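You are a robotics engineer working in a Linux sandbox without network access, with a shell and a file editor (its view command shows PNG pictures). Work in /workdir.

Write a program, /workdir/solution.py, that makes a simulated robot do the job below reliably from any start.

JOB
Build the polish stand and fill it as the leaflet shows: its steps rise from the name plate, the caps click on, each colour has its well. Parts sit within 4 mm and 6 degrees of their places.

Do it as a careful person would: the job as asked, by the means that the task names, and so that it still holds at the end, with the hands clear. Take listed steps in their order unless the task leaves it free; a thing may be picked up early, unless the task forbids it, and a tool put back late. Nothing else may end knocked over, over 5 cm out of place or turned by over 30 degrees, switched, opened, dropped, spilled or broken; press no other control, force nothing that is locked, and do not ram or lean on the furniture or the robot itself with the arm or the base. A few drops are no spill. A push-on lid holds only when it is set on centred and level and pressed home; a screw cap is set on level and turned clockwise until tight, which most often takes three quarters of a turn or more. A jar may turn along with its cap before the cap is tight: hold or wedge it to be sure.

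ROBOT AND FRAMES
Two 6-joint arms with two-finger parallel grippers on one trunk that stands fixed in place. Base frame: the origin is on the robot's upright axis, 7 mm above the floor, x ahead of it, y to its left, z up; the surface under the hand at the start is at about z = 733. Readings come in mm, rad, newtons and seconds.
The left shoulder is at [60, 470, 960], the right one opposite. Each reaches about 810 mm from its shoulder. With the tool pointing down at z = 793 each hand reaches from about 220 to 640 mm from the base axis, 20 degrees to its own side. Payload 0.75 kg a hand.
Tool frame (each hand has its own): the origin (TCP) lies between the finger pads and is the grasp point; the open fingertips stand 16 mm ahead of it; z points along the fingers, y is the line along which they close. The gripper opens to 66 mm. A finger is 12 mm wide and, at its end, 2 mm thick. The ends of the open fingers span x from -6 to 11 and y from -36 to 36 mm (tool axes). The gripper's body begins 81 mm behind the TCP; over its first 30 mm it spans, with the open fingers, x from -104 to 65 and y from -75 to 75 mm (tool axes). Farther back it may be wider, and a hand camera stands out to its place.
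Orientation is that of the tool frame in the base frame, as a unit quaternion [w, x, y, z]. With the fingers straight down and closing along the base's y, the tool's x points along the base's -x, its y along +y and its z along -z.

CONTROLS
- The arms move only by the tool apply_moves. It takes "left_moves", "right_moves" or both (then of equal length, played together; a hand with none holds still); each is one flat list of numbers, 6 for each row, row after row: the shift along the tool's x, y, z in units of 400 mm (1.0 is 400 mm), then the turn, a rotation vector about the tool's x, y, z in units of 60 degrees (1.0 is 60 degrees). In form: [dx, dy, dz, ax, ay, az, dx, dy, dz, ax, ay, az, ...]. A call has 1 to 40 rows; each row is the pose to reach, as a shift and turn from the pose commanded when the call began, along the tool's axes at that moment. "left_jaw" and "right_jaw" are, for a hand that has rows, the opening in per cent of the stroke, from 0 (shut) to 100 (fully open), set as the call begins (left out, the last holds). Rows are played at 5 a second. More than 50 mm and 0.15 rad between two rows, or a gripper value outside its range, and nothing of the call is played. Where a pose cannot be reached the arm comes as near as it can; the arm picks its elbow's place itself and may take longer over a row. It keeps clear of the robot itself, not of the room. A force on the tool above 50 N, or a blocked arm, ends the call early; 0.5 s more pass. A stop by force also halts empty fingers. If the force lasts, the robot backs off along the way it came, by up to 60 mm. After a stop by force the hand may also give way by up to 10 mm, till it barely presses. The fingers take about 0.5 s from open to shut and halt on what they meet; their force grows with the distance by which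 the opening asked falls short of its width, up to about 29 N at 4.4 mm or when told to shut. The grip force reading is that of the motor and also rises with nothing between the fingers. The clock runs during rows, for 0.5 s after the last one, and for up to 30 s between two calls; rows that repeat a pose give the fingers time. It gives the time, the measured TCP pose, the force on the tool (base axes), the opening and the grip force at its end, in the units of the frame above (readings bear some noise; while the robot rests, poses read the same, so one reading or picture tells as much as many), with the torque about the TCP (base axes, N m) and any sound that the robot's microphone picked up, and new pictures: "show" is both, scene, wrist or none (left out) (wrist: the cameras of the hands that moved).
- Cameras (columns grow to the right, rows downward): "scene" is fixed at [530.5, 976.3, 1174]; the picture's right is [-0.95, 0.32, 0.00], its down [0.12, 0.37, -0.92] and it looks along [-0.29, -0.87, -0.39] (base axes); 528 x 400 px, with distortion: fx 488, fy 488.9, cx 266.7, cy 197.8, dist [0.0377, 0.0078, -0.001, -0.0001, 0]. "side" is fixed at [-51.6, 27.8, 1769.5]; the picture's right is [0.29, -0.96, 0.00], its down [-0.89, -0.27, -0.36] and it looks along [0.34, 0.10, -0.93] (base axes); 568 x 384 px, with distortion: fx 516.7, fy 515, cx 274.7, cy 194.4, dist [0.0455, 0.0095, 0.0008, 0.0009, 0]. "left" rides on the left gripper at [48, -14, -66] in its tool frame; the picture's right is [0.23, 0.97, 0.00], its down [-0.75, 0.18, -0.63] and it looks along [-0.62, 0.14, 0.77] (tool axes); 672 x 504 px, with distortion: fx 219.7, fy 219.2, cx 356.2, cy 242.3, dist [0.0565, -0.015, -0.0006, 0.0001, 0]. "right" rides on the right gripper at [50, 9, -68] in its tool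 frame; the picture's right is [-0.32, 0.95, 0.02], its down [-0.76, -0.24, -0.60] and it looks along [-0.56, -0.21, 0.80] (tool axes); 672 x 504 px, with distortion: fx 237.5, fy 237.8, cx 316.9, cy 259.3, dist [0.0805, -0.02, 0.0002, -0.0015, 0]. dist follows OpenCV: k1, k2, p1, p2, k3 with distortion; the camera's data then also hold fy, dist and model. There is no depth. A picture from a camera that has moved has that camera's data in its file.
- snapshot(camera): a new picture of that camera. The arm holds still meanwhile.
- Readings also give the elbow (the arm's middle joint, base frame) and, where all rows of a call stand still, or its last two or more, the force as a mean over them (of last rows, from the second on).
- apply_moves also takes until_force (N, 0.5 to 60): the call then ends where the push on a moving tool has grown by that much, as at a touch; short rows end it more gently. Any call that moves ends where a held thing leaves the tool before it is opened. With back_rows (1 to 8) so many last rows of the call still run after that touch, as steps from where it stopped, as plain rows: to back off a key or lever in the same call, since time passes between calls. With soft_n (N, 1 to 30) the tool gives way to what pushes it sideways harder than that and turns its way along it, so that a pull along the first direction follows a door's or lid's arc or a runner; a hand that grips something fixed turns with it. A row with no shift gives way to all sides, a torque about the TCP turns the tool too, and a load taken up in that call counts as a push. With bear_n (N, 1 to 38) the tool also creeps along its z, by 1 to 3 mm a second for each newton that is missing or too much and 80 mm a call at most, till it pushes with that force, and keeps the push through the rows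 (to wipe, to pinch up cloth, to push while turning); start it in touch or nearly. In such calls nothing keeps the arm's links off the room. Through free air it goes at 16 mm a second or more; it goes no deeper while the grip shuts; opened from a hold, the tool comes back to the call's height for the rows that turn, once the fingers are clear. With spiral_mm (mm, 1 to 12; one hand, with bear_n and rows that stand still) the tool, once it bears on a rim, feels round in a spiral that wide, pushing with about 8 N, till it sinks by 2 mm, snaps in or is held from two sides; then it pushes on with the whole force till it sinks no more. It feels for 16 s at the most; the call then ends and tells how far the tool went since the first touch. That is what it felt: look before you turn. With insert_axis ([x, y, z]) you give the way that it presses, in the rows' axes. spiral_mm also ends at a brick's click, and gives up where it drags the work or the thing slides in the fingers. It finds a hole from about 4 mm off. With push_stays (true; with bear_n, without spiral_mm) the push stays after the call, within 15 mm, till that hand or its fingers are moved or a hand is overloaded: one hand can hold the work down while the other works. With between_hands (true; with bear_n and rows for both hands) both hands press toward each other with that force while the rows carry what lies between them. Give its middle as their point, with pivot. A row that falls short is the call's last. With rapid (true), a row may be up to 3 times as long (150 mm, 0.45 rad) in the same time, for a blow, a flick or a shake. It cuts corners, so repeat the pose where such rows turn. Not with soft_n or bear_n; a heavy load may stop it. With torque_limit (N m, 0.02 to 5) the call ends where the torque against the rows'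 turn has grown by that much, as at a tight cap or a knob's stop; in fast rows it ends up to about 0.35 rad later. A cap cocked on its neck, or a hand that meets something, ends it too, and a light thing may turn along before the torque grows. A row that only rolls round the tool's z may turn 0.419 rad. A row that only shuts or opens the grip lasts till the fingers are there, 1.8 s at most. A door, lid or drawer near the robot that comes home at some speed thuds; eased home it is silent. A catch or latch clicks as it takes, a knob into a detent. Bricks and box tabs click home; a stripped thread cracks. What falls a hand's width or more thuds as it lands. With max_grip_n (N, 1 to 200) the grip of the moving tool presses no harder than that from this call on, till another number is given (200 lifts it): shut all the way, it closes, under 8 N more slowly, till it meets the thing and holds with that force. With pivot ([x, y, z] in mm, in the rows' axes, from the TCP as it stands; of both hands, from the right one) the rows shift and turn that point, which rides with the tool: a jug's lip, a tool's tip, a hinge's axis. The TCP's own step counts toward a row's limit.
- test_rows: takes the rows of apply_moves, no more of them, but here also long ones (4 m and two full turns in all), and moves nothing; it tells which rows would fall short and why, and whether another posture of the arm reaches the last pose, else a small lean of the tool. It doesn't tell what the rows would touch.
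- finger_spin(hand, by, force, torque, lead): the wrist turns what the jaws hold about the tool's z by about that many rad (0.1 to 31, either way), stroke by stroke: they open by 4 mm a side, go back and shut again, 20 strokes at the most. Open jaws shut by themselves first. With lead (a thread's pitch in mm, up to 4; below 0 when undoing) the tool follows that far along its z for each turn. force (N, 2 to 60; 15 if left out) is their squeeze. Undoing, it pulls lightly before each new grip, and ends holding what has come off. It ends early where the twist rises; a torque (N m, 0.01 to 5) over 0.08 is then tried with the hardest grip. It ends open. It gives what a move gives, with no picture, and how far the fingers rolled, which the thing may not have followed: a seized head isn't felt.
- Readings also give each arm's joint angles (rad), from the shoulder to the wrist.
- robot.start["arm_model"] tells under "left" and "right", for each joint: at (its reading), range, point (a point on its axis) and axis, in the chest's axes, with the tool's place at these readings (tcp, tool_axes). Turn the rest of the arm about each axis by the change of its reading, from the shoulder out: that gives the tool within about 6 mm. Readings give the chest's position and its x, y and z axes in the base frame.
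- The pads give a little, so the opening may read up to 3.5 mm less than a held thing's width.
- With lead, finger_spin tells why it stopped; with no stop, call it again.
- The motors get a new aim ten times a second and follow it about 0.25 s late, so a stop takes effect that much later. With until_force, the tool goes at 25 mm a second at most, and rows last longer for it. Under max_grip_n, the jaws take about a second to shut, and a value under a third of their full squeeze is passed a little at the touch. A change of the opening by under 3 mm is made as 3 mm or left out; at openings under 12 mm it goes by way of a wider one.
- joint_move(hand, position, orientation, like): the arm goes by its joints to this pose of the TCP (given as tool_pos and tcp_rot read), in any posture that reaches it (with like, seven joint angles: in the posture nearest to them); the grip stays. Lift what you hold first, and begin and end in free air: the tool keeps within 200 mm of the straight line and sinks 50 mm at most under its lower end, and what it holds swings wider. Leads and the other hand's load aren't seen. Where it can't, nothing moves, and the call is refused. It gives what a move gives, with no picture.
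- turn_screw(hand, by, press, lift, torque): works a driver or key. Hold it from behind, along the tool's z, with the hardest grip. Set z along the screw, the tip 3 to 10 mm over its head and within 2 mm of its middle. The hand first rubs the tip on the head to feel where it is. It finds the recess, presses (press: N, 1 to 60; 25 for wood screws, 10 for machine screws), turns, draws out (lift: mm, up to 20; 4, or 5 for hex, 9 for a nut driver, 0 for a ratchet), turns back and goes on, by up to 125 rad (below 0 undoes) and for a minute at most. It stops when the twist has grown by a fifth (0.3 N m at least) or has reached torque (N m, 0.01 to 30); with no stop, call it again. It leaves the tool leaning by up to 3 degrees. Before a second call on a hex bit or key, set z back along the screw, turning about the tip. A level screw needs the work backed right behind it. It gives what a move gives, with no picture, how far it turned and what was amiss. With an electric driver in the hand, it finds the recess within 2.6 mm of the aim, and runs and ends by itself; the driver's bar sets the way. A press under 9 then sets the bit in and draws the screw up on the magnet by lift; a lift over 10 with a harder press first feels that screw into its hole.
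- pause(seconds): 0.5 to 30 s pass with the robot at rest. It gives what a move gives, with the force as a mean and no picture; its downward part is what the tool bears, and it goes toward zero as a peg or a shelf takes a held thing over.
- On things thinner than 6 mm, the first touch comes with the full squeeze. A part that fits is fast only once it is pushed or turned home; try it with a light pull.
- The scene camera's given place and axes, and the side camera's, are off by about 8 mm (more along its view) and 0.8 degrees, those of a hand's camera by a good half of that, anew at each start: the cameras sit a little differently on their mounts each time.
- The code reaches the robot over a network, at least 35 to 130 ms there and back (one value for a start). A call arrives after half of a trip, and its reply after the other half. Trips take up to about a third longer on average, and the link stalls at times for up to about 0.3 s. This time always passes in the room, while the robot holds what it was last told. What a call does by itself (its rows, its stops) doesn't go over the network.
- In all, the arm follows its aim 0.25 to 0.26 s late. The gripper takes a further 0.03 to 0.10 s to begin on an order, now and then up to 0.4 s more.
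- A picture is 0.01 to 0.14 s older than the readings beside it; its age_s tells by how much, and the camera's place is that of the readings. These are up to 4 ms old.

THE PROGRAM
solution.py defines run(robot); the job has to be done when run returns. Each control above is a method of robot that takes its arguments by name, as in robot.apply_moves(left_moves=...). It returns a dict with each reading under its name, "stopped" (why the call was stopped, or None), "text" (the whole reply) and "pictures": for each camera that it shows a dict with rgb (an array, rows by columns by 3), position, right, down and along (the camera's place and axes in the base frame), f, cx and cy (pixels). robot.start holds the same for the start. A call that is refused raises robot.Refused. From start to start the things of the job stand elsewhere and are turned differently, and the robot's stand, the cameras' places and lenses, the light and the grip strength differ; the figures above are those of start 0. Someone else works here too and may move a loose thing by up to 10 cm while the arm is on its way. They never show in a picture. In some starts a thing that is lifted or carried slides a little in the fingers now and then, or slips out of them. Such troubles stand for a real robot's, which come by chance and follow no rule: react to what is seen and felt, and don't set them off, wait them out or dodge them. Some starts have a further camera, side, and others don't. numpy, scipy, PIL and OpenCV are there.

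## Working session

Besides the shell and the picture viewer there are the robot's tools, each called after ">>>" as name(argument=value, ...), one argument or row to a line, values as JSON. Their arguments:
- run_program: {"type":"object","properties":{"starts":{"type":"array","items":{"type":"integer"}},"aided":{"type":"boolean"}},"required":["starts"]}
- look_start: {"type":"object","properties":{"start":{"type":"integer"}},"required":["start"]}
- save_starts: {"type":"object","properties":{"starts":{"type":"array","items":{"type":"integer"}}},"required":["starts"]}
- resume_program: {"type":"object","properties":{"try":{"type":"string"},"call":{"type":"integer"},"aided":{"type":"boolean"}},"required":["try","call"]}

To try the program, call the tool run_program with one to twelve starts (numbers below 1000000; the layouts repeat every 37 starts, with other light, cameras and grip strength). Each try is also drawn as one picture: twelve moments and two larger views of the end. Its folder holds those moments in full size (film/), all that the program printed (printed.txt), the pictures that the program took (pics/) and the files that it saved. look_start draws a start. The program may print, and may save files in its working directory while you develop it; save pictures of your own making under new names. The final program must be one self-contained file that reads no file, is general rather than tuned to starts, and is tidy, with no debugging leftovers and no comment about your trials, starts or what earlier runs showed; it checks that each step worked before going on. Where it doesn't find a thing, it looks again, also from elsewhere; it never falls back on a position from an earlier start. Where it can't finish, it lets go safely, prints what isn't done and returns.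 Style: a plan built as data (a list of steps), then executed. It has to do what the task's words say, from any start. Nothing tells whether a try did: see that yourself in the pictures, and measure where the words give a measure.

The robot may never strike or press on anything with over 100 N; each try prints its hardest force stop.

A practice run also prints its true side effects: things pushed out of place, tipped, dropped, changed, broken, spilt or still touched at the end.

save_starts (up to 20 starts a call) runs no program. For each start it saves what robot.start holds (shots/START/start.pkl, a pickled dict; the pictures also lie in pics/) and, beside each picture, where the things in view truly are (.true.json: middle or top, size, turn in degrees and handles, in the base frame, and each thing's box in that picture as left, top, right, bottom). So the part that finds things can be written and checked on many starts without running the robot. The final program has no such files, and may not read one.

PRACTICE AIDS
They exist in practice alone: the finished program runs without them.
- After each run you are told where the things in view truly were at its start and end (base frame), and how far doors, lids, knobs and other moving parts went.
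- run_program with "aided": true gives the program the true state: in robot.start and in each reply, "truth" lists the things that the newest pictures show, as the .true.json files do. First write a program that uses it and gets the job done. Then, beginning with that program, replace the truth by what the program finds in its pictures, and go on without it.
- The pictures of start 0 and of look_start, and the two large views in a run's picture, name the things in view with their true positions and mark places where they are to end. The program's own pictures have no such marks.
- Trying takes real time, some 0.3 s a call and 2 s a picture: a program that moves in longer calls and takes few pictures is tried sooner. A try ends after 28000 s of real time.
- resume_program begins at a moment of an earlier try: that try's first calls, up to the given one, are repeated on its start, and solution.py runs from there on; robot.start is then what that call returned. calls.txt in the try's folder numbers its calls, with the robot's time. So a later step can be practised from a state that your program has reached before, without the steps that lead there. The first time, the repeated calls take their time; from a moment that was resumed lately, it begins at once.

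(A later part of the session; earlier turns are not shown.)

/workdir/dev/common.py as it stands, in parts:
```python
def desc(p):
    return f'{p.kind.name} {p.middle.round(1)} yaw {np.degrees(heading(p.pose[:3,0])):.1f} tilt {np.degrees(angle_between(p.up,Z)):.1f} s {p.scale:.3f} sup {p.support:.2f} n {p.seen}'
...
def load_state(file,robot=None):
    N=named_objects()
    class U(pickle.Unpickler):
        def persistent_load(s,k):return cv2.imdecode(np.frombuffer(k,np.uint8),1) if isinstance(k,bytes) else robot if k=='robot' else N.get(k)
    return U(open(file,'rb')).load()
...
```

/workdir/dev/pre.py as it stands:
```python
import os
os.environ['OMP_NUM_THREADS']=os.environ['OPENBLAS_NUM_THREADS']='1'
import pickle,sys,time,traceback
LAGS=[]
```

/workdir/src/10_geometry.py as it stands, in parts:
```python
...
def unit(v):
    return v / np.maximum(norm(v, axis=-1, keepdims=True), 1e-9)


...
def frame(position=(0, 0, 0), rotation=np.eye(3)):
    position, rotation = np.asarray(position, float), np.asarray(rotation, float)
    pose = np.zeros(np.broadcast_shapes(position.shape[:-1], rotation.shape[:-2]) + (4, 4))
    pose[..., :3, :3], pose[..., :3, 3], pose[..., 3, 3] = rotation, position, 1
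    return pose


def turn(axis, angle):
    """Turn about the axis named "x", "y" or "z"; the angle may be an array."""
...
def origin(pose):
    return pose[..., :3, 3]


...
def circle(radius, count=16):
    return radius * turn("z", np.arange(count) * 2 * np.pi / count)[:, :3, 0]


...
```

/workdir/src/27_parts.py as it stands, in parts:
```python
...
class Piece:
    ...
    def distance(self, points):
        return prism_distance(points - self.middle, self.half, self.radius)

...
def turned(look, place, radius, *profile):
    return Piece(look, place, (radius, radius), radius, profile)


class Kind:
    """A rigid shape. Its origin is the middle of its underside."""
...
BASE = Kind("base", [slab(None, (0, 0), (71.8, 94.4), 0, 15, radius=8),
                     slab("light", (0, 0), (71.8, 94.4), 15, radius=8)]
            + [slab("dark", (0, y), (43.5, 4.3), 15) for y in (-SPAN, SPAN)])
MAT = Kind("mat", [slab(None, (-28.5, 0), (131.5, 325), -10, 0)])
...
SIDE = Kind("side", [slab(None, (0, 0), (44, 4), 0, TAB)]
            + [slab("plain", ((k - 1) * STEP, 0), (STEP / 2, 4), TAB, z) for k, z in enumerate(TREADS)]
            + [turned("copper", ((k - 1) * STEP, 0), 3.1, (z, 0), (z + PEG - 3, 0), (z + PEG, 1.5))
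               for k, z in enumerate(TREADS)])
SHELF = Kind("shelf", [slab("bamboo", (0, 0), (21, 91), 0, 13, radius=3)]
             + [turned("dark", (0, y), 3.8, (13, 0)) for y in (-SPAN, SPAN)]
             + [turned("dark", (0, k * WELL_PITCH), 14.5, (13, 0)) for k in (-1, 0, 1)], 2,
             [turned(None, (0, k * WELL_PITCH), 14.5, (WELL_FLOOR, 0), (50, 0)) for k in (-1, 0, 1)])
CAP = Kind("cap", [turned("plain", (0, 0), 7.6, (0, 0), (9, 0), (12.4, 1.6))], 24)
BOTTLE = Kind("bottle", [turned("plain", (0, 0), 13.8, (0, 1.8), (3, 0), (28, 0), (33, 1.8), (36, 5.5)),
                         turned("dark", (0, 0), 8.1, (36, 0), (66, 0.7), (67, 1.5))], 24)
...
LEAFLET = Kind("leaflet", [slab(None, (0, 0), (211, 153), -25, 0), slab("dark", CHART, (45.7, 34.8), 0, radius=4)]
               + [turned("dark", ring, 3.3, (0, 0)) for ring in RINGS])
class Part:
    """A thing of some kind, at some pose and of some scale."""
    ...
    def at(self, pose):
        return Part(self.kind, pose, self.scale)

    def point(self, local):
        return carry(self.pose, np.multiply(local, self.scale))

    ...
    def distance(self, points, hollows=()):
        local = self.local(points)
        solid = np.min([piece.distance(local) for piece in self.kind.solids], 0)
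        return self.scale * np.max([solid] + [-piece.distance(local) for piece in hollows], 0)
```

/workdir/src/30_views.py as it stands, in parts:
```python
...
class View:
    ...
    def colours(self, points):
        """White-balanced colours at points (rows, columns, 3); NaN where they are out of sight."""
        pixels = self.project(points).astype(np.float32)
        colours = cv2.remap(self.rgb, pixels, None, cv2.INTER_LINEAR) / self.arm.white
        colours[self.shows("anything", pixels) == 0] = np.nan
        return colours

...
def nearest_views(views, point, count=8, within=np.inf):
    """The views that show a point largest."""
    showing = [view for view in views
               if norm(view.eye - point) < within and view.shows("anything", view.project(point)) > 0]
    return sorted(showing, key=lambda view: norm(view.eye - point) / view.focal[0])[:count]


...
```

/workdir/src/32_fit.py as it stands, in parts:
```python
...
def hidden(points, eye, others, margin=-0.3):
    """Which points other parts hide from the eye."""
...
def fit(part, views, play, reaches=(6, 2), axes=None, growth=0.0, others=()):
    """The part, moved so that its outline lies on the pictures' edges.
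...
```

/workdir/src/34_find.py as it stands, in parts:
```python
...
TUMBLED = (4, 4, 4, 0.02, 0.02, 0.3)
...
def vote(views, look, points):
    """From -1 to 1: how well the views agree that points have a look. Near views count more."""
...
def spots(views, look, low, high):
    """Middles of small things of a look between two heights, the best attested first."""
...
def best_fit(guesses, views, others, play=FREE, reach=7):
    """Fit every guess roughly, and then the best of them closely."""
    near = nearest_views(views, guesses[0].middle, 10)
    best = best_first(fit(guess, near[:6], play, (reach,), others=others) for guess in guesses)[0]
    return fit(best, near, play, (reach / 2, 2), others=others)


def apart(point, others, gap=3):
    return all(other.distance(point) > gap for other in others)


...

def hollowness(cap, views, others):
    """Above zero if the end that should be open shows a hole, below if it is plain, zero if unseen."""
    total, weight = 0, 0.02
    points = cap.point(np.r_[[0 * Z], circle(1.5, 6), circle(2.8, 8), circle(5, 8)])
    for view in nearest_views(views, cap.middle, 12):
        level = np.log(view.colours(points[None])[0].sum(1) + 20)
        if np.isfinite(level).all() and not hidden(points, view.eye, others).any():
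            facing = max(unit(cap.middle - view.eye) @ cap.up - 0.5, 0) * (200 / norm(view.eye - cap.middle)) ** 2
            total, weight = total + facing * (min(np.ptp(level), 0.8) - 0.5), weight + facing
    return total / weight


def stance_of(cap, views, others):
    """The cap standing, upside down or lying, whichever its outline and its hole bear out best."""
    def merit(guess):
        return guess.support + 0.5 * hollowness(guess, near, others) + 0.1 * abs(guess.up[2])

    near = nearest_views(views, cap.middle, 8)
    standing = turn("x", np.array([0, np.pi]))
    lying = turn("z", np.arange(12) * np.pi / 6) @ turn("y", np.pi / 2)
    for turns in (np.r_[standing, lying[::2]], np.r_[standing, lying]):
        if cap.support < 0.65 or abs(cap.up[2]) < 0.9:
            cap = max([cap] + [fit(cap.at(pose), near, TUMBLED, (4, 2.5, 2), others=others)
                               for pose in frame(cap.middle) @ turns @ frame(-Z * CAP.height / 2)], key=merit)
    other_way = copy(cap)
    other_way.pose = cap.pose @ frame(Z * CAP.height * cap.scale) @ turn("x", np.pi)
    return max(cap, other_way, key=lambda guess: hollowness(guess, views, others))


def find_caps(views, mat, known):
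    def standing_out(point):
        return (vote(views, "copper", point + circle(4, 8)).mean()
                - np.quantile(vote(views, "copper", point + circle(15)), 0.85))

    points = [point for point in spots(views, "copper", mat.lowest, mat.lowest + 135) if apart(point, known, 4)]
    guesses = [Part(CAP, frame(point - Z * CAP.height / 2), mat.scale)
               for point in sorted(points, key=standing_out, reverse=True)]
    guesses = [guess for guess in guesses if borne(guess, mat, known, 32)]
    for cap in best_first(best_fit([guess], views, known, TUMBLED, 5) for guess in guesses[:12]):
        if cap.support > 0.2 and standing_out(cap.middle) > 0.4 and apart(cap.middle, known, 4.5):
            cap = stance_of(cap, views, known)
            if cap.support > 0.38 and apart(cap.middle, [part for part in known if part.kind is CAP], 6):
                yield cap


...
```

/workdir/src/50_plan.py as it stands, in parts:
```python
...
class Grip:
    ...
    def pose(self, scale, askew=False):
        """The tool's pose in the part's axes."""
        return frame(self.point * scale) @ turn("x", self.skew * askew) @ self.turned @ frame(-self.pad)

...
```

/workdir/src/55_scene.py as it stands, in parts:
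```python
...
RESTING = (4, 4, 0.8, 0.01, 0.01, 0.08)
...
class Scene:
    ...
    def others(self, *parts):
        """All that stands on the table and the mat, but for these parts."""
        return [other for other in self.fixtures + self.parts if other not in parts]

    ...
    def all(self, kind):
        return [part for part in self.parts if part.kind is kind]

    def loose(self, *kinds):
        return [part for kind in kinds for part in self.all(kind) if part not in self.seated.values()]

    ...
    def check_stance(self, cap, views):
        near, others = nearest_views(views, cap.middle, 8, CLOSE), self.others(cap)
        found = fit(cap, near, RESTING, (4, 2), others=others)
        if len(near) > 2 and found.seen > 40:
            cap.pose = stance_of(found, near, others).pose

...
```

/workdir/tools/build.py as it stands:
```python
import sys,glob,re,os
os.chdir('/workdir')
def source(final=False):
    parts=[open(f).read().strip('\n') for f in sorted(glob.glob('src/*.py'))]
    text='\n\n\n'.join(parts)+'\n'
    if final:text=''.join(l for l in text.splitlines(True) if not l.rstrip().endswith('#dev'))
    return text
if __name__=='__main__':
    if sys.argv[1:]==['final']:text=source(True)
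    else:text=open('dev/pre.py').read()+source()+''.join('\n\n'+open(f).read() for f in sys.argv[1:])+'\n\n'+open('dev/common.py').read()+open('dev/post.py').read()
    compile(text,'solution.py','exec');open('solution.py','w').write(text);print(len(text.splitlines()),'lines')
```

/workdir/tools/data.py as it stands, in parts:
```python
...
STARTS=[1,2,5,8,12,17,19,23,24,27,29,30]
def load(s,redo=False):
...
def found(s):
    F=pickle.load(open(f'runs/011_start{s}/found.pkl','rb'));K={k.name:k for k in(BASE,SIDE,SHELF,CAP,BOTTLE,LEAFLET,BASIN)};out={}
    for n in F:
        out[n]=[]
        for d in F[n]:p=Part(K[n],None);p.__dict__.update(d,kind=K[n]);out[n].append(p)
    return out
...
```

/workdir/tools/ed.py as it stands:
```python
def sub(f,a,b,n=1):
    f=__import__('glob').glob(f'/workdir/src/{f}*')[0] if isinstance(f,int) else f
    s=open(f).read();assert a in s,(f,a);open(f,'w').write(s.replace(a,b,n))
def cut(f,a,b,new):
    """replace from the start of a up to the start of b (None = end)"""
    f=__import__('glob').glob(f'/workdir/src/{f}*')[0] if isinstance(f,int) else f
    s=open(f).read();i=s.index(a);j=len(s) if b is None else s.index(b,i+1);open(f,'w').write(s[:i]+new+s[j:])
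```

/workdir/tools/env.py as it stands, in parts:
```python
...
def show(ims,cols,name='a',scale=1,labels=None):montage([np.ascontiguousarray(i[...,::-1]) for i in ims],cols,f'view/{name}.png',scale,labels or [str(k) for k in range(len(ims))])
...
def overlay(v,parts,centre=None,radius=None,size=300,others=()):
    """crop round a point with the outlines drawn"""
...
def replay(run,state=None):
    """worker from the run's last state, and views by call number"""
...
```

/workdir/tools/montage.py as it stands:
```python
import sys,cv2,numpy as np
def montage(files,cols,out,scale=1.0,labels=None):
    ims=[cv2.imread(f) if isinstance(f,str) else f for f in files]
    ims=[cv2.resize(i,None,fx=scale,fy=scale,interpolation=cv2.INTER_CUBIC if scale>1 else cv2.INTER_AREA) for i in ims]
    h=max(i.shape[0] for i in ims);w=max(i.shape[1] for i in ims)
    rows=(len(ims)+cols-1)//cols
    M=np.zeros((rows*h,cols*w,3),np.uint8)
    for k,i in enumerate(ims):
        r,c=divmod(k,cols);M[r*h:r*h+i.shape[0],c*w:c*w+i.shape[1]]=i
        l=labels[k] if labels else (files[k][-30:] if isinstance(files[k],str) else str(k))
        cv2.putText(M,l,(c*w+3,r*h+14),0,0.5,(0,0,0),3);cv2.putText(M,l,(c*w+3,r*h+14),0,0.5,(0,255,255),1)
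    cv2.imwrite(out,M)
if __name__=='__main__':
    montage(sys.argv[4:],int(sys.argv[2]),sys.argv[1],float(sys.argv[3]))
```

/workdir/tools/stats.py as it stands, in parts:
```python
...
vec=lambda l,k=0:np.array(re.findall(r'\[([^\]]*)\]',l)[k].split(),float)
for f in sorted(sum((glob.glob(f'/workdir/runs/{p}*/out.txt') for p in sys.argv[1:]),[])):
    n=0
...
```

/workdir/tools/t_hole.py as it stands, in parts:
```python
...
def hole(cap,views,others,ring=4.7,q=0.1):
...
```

View /workdir/view/a.png

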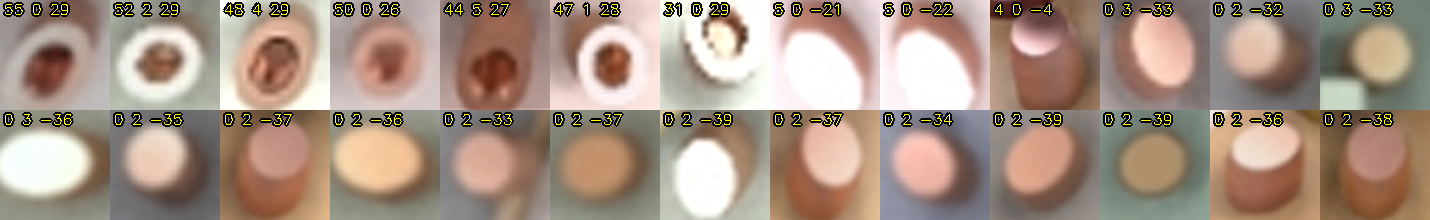

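```bash
cd /workdir && ./py - <<'E'
src=open('tools/t_hole.py').read();exec(src[:src.index('R=[]')])
w=load_state('runs/020_start12/state_44.pkl');c=w.scene.all(CAP)[4];c=c.at(c.pose@frame(Z*CAP.height)@turn('x',np.pi));print(hole(c,w.last_views,[]),hollowness(c,w.last_views,[]),hollowness(c,w.last_views,w.scene.others(w.scene.all(CAP)[4])))
R=[];ims=[];D=[]
for run in sorted(glob.glob('runs/019*')+glob.glob('runs/020*')):
    w,V,C=replay(run[5:])
    for l in open(run+'/out.txt'):
        if 'HOP cap' in l:
            n=int(l.split()[0]);v=list(map(float,re.findall(r'-?\d+\.?\d*',l)));tilt=v[5]
            if 10<tilt<170:continue
            ks=[k for k in V if k>n][:2];vs=[V[k] for k in ks]
            cap=Part(CAP,frame(v[1:4])@turn('x',np.pi*(tilt>90))@frame(-Z*6.2),w.scene.base.scale)
            for x in vs:cap=fit(cap,[x],RESTING,(6,2))
            if cap.support<.3:continue
            if tilt<90:
                if n%3==0:D.append((cap,vs))
                cap=cap.at(cap.pose@frame(Z*CAP.height*cap.scale)@turn('x',np.pi))
            R.append((tilt>90,*[hole(cap,[x],[])[0] for x in vs]))
R=np.array(R);o=np.argsort(-R[:,1:].max(1));print(len(R),R[o[:10]].round(2).tolist(),R[R[:,0]>0])
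for r,prof in [(7.6,((0,0),(9,0),(12.4,1.6))),(7.6,((0,0),(12.4,1.6))),(7.6,((0,0),(9,.5),(12.4,1.6))),(7.3,((0,0),(9,0),(12.4,1.3))),(7.1,((0,0),(9,0),(12.4,1.1))),(7.2,((0,0),(6,0),(12.4,1.2))),(7.2,((0,0),(9,0),(12.,1.2))),(7.2,((0,0),(9,0),(13,1.2))),(7.,((0,0),(10,0),(13,1.)))]:
    K=Kind('cap',[turned('plain',(0,0),r,*prof)],24)
    print(r,prof,np.mean([fit(Part(K,c.pose,c.scale),vs,(2,2,.5,.01,.01,0),(3,2)).support for c,vs in D]).round(3))
E
```

```text
[0.   0.02] -0.3925250242772343 -0.38802205353843655
127 [[1.0, 0.0, 0.59], [1.0, 0.58, 0.52], [1.0, 0.54, 0.0], [1.0, 0.47, 0.0], [0.0, 0.04, 0.15], [0.0, 0.15, 0.0], [0.0, 0.0, 0.14], [0.0, 0.13, 0.0], [0.0, 0.12, 0.0], [0.0, 0.05, 0.12]] [[1.   0.47 0.  ]
 [1.   0.54 0.  ]
 [1.   0.58 0.52]
 [1.   0.   0.  ]
 [1.   0.   0.59]]
7.6 ((0, 0), (9, 0), (12.4, 1.6)) 0.635
7.6 ((0, 0), (12.4, 1.6)) 0.641
7.6 ((0, 0), (9, 0.5), (12.4, 1.6)) 0.661
7.3 ((0, 0), (9, 0), (12.4, 1.3)) 0.651
7.1 ((0, 0), (9, 0), (12.4, 1.1)) 0.648
7.2 ((0, 0), (6, 0), (12.4, 1.2)) 0.656
7.2 ((0, 0), (9, 0), (12.0, 1.2)) 0.643
7.2 ((0, 0), (9, 0), (13, 1.2)) 0.658
7.0 ((0, 0), (10, 0), (13, 1.0)) 0.649
```

```bash
cd /workdir && ./py - <<'E'
from ed import *
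cut(34,"def hollowness","def stance_of",'''def hollowness(cap, views, others):
    """Above zero if the end that should be open shows a dark hole, below if it is plain, zero if unseen."""
    total, weight = 0, 0.02
    hole, rim = np.r_[[0 * Z], circle(1.6, 5)], circle(4.7, 12)
    points = cap.point(0.75 * hole[:, None] + np.r_[hole, rim])
    for view in nearest_views(views, cap.middle, 12):
        level = np.log(view.colours(points).sum(2) + 20)
        facing = (unit(cap.middle - view.eye) @ cap.up - 0.5) * (200 / norm(view.eye - cap.middle)) ** 2
        if facing > 0 and np.isfinite(level).all() and not hidden(points[0], view.eye, others).any():
            depth = np.quantile(level[:, len(hole):], 0.1, axis=1) - level[:, :len(hole)].min(1)
            total, weight = total + facing * (np.clip(depth.max(), 0, 0.5) - 0.2), weight + facing
    return total / weight


''')
sub(27,"(0, 0), (9, 0), (12.4, 1.6)","(0, 0), (9, 0.5), (12.4, 1.6)")
E
./py tools/t_find.py cap | awk '{printf "%s:%s ", $1,$3}';  ./py - <<'E'
from env import *
for f in sorted(glob.glob('runs/0[12][09]*/state_[0-9]*')):
    try:w=load_state(f)
    except Exception:continue
    S=w.scene;V=w.last_views
    for cap in S.loose(CAP):
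        up=cap.up.copy();m=cap.middle;S.check_stance(cap,V)
        if up[2]<.8 or cap.up[2]<.8 or norm(m-cap.middle)>2.5:print(f[5:],up,cap.up,cap.middle-m)
from data import *
for s in STARTS:print(s,[round(c['pose'][2,2]) for c in pickle.load(open(f'runs/011_start{s}/found.pkl','rb'))['cap']],end=' ')
E
python tools/build.py
```

```text
1:6 2:6 5:6 8:5 12:6 17:6 19:6 23:6 24:6 27:6 29:6 30:6 019_start16/state_325.pkl [-0.65 -0.76 -0.02] [-0.69 -0.72 -0.  ] [-0.12  0.05  0.05]
019_start16/state_44.pkl [ 0. -0. -1.] [ 0. -0. -1.] [0. 0. 0.]
019_start7/state_136.pkl [ 0.  0. -1.] [ 0.  0. -1.] [0. 0. 0.]
019_start7/state_171.pkl [ 0.  0. -1.] [ 0.  0. -1.] [0. 0. 0.]
019_start7/state_44.pkl [ 0.  0. -1.] [ 0.  0. -1.] [0. 0. 0.]
019_start7/state_75.pkl [ 0.  0. -1.] [ 0.  0. -1.] [0. 0. 0.]
020_start12/state_122.pkl [ 0.99 -0.11  0.02] [1.   0.01 0.  ] [-0.85 -0.92  2.36]
020_start12/state_122.pkl [-0. -0. -1.] [-0. -0.  1.] [0.02 0.05 0.09]
020_start12/state_328.pkl [0.13 0.99 0.02] [0.1  0.99 0.02] [0.19 1.24 0.31]
020_start12/state_44.pkl [ 0.01 -0.   -1.  ] [ 0.01 -0.   -1.  ] [0. 0. 0.]
020_start30/state_44.pkl [-0.  0. -1.] [-0.  0. -1.] [0. 0. 0.]
1 [1, 1, 1, 1, 1, 1] 2 [1, 1, 1, 1, 1, 1] 5 [1, 1, 1, 1, 1, 1] 8 [1, 1, 1, 1, 1] 12 [1, 1, 1, 1, -1, 1] 17 [1, 1, 1, 1, -1, 1] 19 [1, 1, 1, 1, 1, 1] 23 [1, 1, 1, 1, 1, 1] 24 [1, 1, 1, 1, 1, 1] 27 [1, 1, 1, 1, 1, 1] 29 [1, -1, 1, 1, 1, -1] 30 [1, 1, 1, 1, 1, -1] 2131 lines
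```

```bash
cd /workdir && ./py - <<'E'
from data import *
A,V,C=load(8);F=pickle.load(open(f'runs/011_start8/found.pkl','rb'))
print([c['pose'][:3,3].round() for c in F['cap']])
w=load_state('runs/020_start8/state_44.pkl');print([origin(c.pose).round() for c in w.scene.all(CAP)])
K={k.name:k for k in(BASE,SIDE,SHELF,CAP,BOTTLE,LEAFLET)}
known=[Part(K[n],d['pose'],d['scale']) for n in K for d in F[n]];mat=Part(MAT,known[0].pose,known[0].scale)
miss=[c for c in w.scene.all(CAP) if all(norm(origin(c.pose)-d['pose'][:3,3])>12 for d in F['cap'])][0]
views=V
def standing_out(point):
        return (vote(views, "copper", point + circle(4, 8)).mean(), np.quantile(vote(views, "copper", point + circle(15)), 0.85))
for p in spots(V,'copper',mat.lowest,mat.lowest+135):
    if norm(p-miss.middle)<20:
        c=best_fit([Part(CAP,frame(p-6.2*Z),mat.scale)],V,known,TUMBLED,5);s=stance_of(c,V,known);print(p,desc(c),standing_out(c.middle),min(o.distance(c.middle) for o in known),desc(s))
show([overlay(v,[c,s],radius=25,size=200) for v in nearest_views(V,miss.middle,7)],7)
E
```

```text
[array([479., 252., 744.]), array([553., 240., 744.]), array([427., 342., 734.]), array([548., 301., 744.]), array([512., 364., 734.])]
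[array([479., 251., 745.]), array([552., 239., 745.]), array([427., 342., 734.]), array([547., 300., 745.]), array([427., 281., 744.]), array([512., 363., 735.])]
[412.29 283.53 756.67] cap [411.9 282.2 756.1] yaw -2.3 tilt 0.5 s 1.020 sup 0.38 n 71 (np.float64(-0.3884529545283112), np.float64(-0.05275330443106305)) -0.886564077398877 cap [412.5 279.9 751.5] yaw 1.0 tilt 180.0 s 1.020 sup 0.42 n 57
[426.22 286.15 747.12] cap [426.8 281.7 750. ] yaw 4.7 tilt 0.3 s 1.020 sup 0.77 n 122 (np.float64(0.025858166219229817), np.float64(-0.36329698842530334)) 13.887273282063381 cap [426.8 281.7 750. ] yaw 4.7 tilt 0.3 s 1.020 sup 0.77 n 122
[428.97 280.16 738.8 ] cap [426.8 281.7 750. ] yaw -1.1 tilt 0.3 s 1.020 sup 0.78 n 120 (np.float64(0.025890392004470568), np.float64(-0.36330310037817937)) 13.885473988941959 cap [426.8 281.7 750. ] yaw -1.1 tilt 0.3 s 1.020 sup 0.78 n 120
[426.64 275.15 749.33] cap [426.8 281.7 750. ] yaw 0.1 tilt 0.3 s 1.020 sup 0.78 n 120 (np.float64(0.02586817868446838), np.float64(-0.3632941845388357)) 13.894532897423169 cap [426.8 281.7 750. ] yaw 0.1 tilt 0.3 s 1.020 sup 0.78 n 120
[429.66 296.38 741.9 ] cap [429.9 294.6 737.4] yaw -2.5 tilt 0.1 s 1.020 sup 0.23 n 122 (np.float64(-0.20837083317826527), np.float64(0.20857706087887584)) 23.635109006075254 cap [429.5 291.7 734.1] yaw 1.2 tilt 0.3 s 1.020 sup 0.31 n 98
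[408.38 283.83 743.96] cap [406.2 282.7 739.7] yaw -2.4 tilt 0.2 s 1.020 sup 0.25 n 45 (np.float64(-0.4020546188747465), np.float64(0.0032398013105533335)) 12.26197029296489 cap [406.  283.4 738. ] yaw -0.2 tilt 90.2 s 1.020 sup 0.43 n 45
[418.8  293.8  737.41] cap [414.5 291.5 740.2] yaw 6.8 tilt 0.2 s 1.020 sup 0.26 n 97 (np.float64(-0.1339646897283846), np.float64(0.146552535646629)) 12.92868609454443 cap [413.4 288.7 740.7] yaw -3.3 tilt 0.1 s 1.020 sup 0.34 n 69
```

View /workdir/view/a.png

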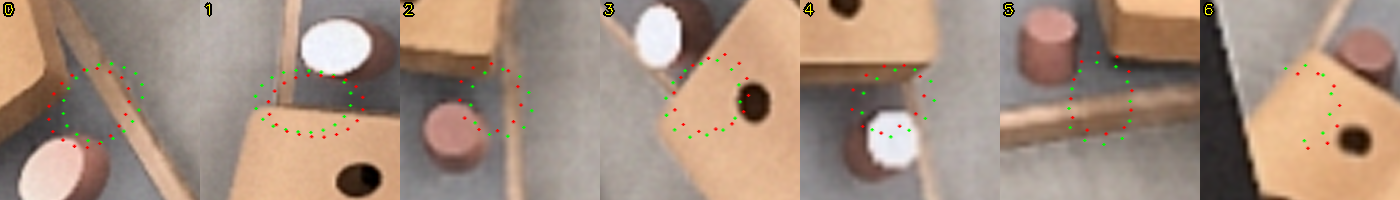

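```bash
cd /workdir && ./py - <<'E'
from ed import *
sub(34,"if cap.support > 0.2 and standing_out(cap.middle) > 0.4 and","if cap.support > 0.2 and standing_out(cap.middle) > 0.1 and")
sub(34,"""            if cap.support > 0.38 and apart(cap.middle, [part for part in known if part.kind is CAP], 6):
""","""            if (cap.support + min(standing_out(cap.middle), 0.6) / 2 > 0.68
                    and apart(cap.middle, [part for part in known if part.kind is CAP], 6)):
""")
E
./py tools/t_find.py cap | awk '{printf "%s:%s ", $1,$3}'; NC=8 ./py tools/t_find.py cap | awk '{printf "%s:%s ", $1,$3}'; ./py tools/t_find.py cap >/dev/null; python tools/build.py; rm -rf runs/01[3-7]*/pics runs/018*/pics
```

```text
1:6 2:6 5:6 8:6 12:6 17:6 19:6 23:6 24:6 27:6 29:6 30:6 1:6 2:6 5:6 8:6 12:6 17:6 19:6 23:6 24:6 27:6 29:6 30:6 2132 lines
```

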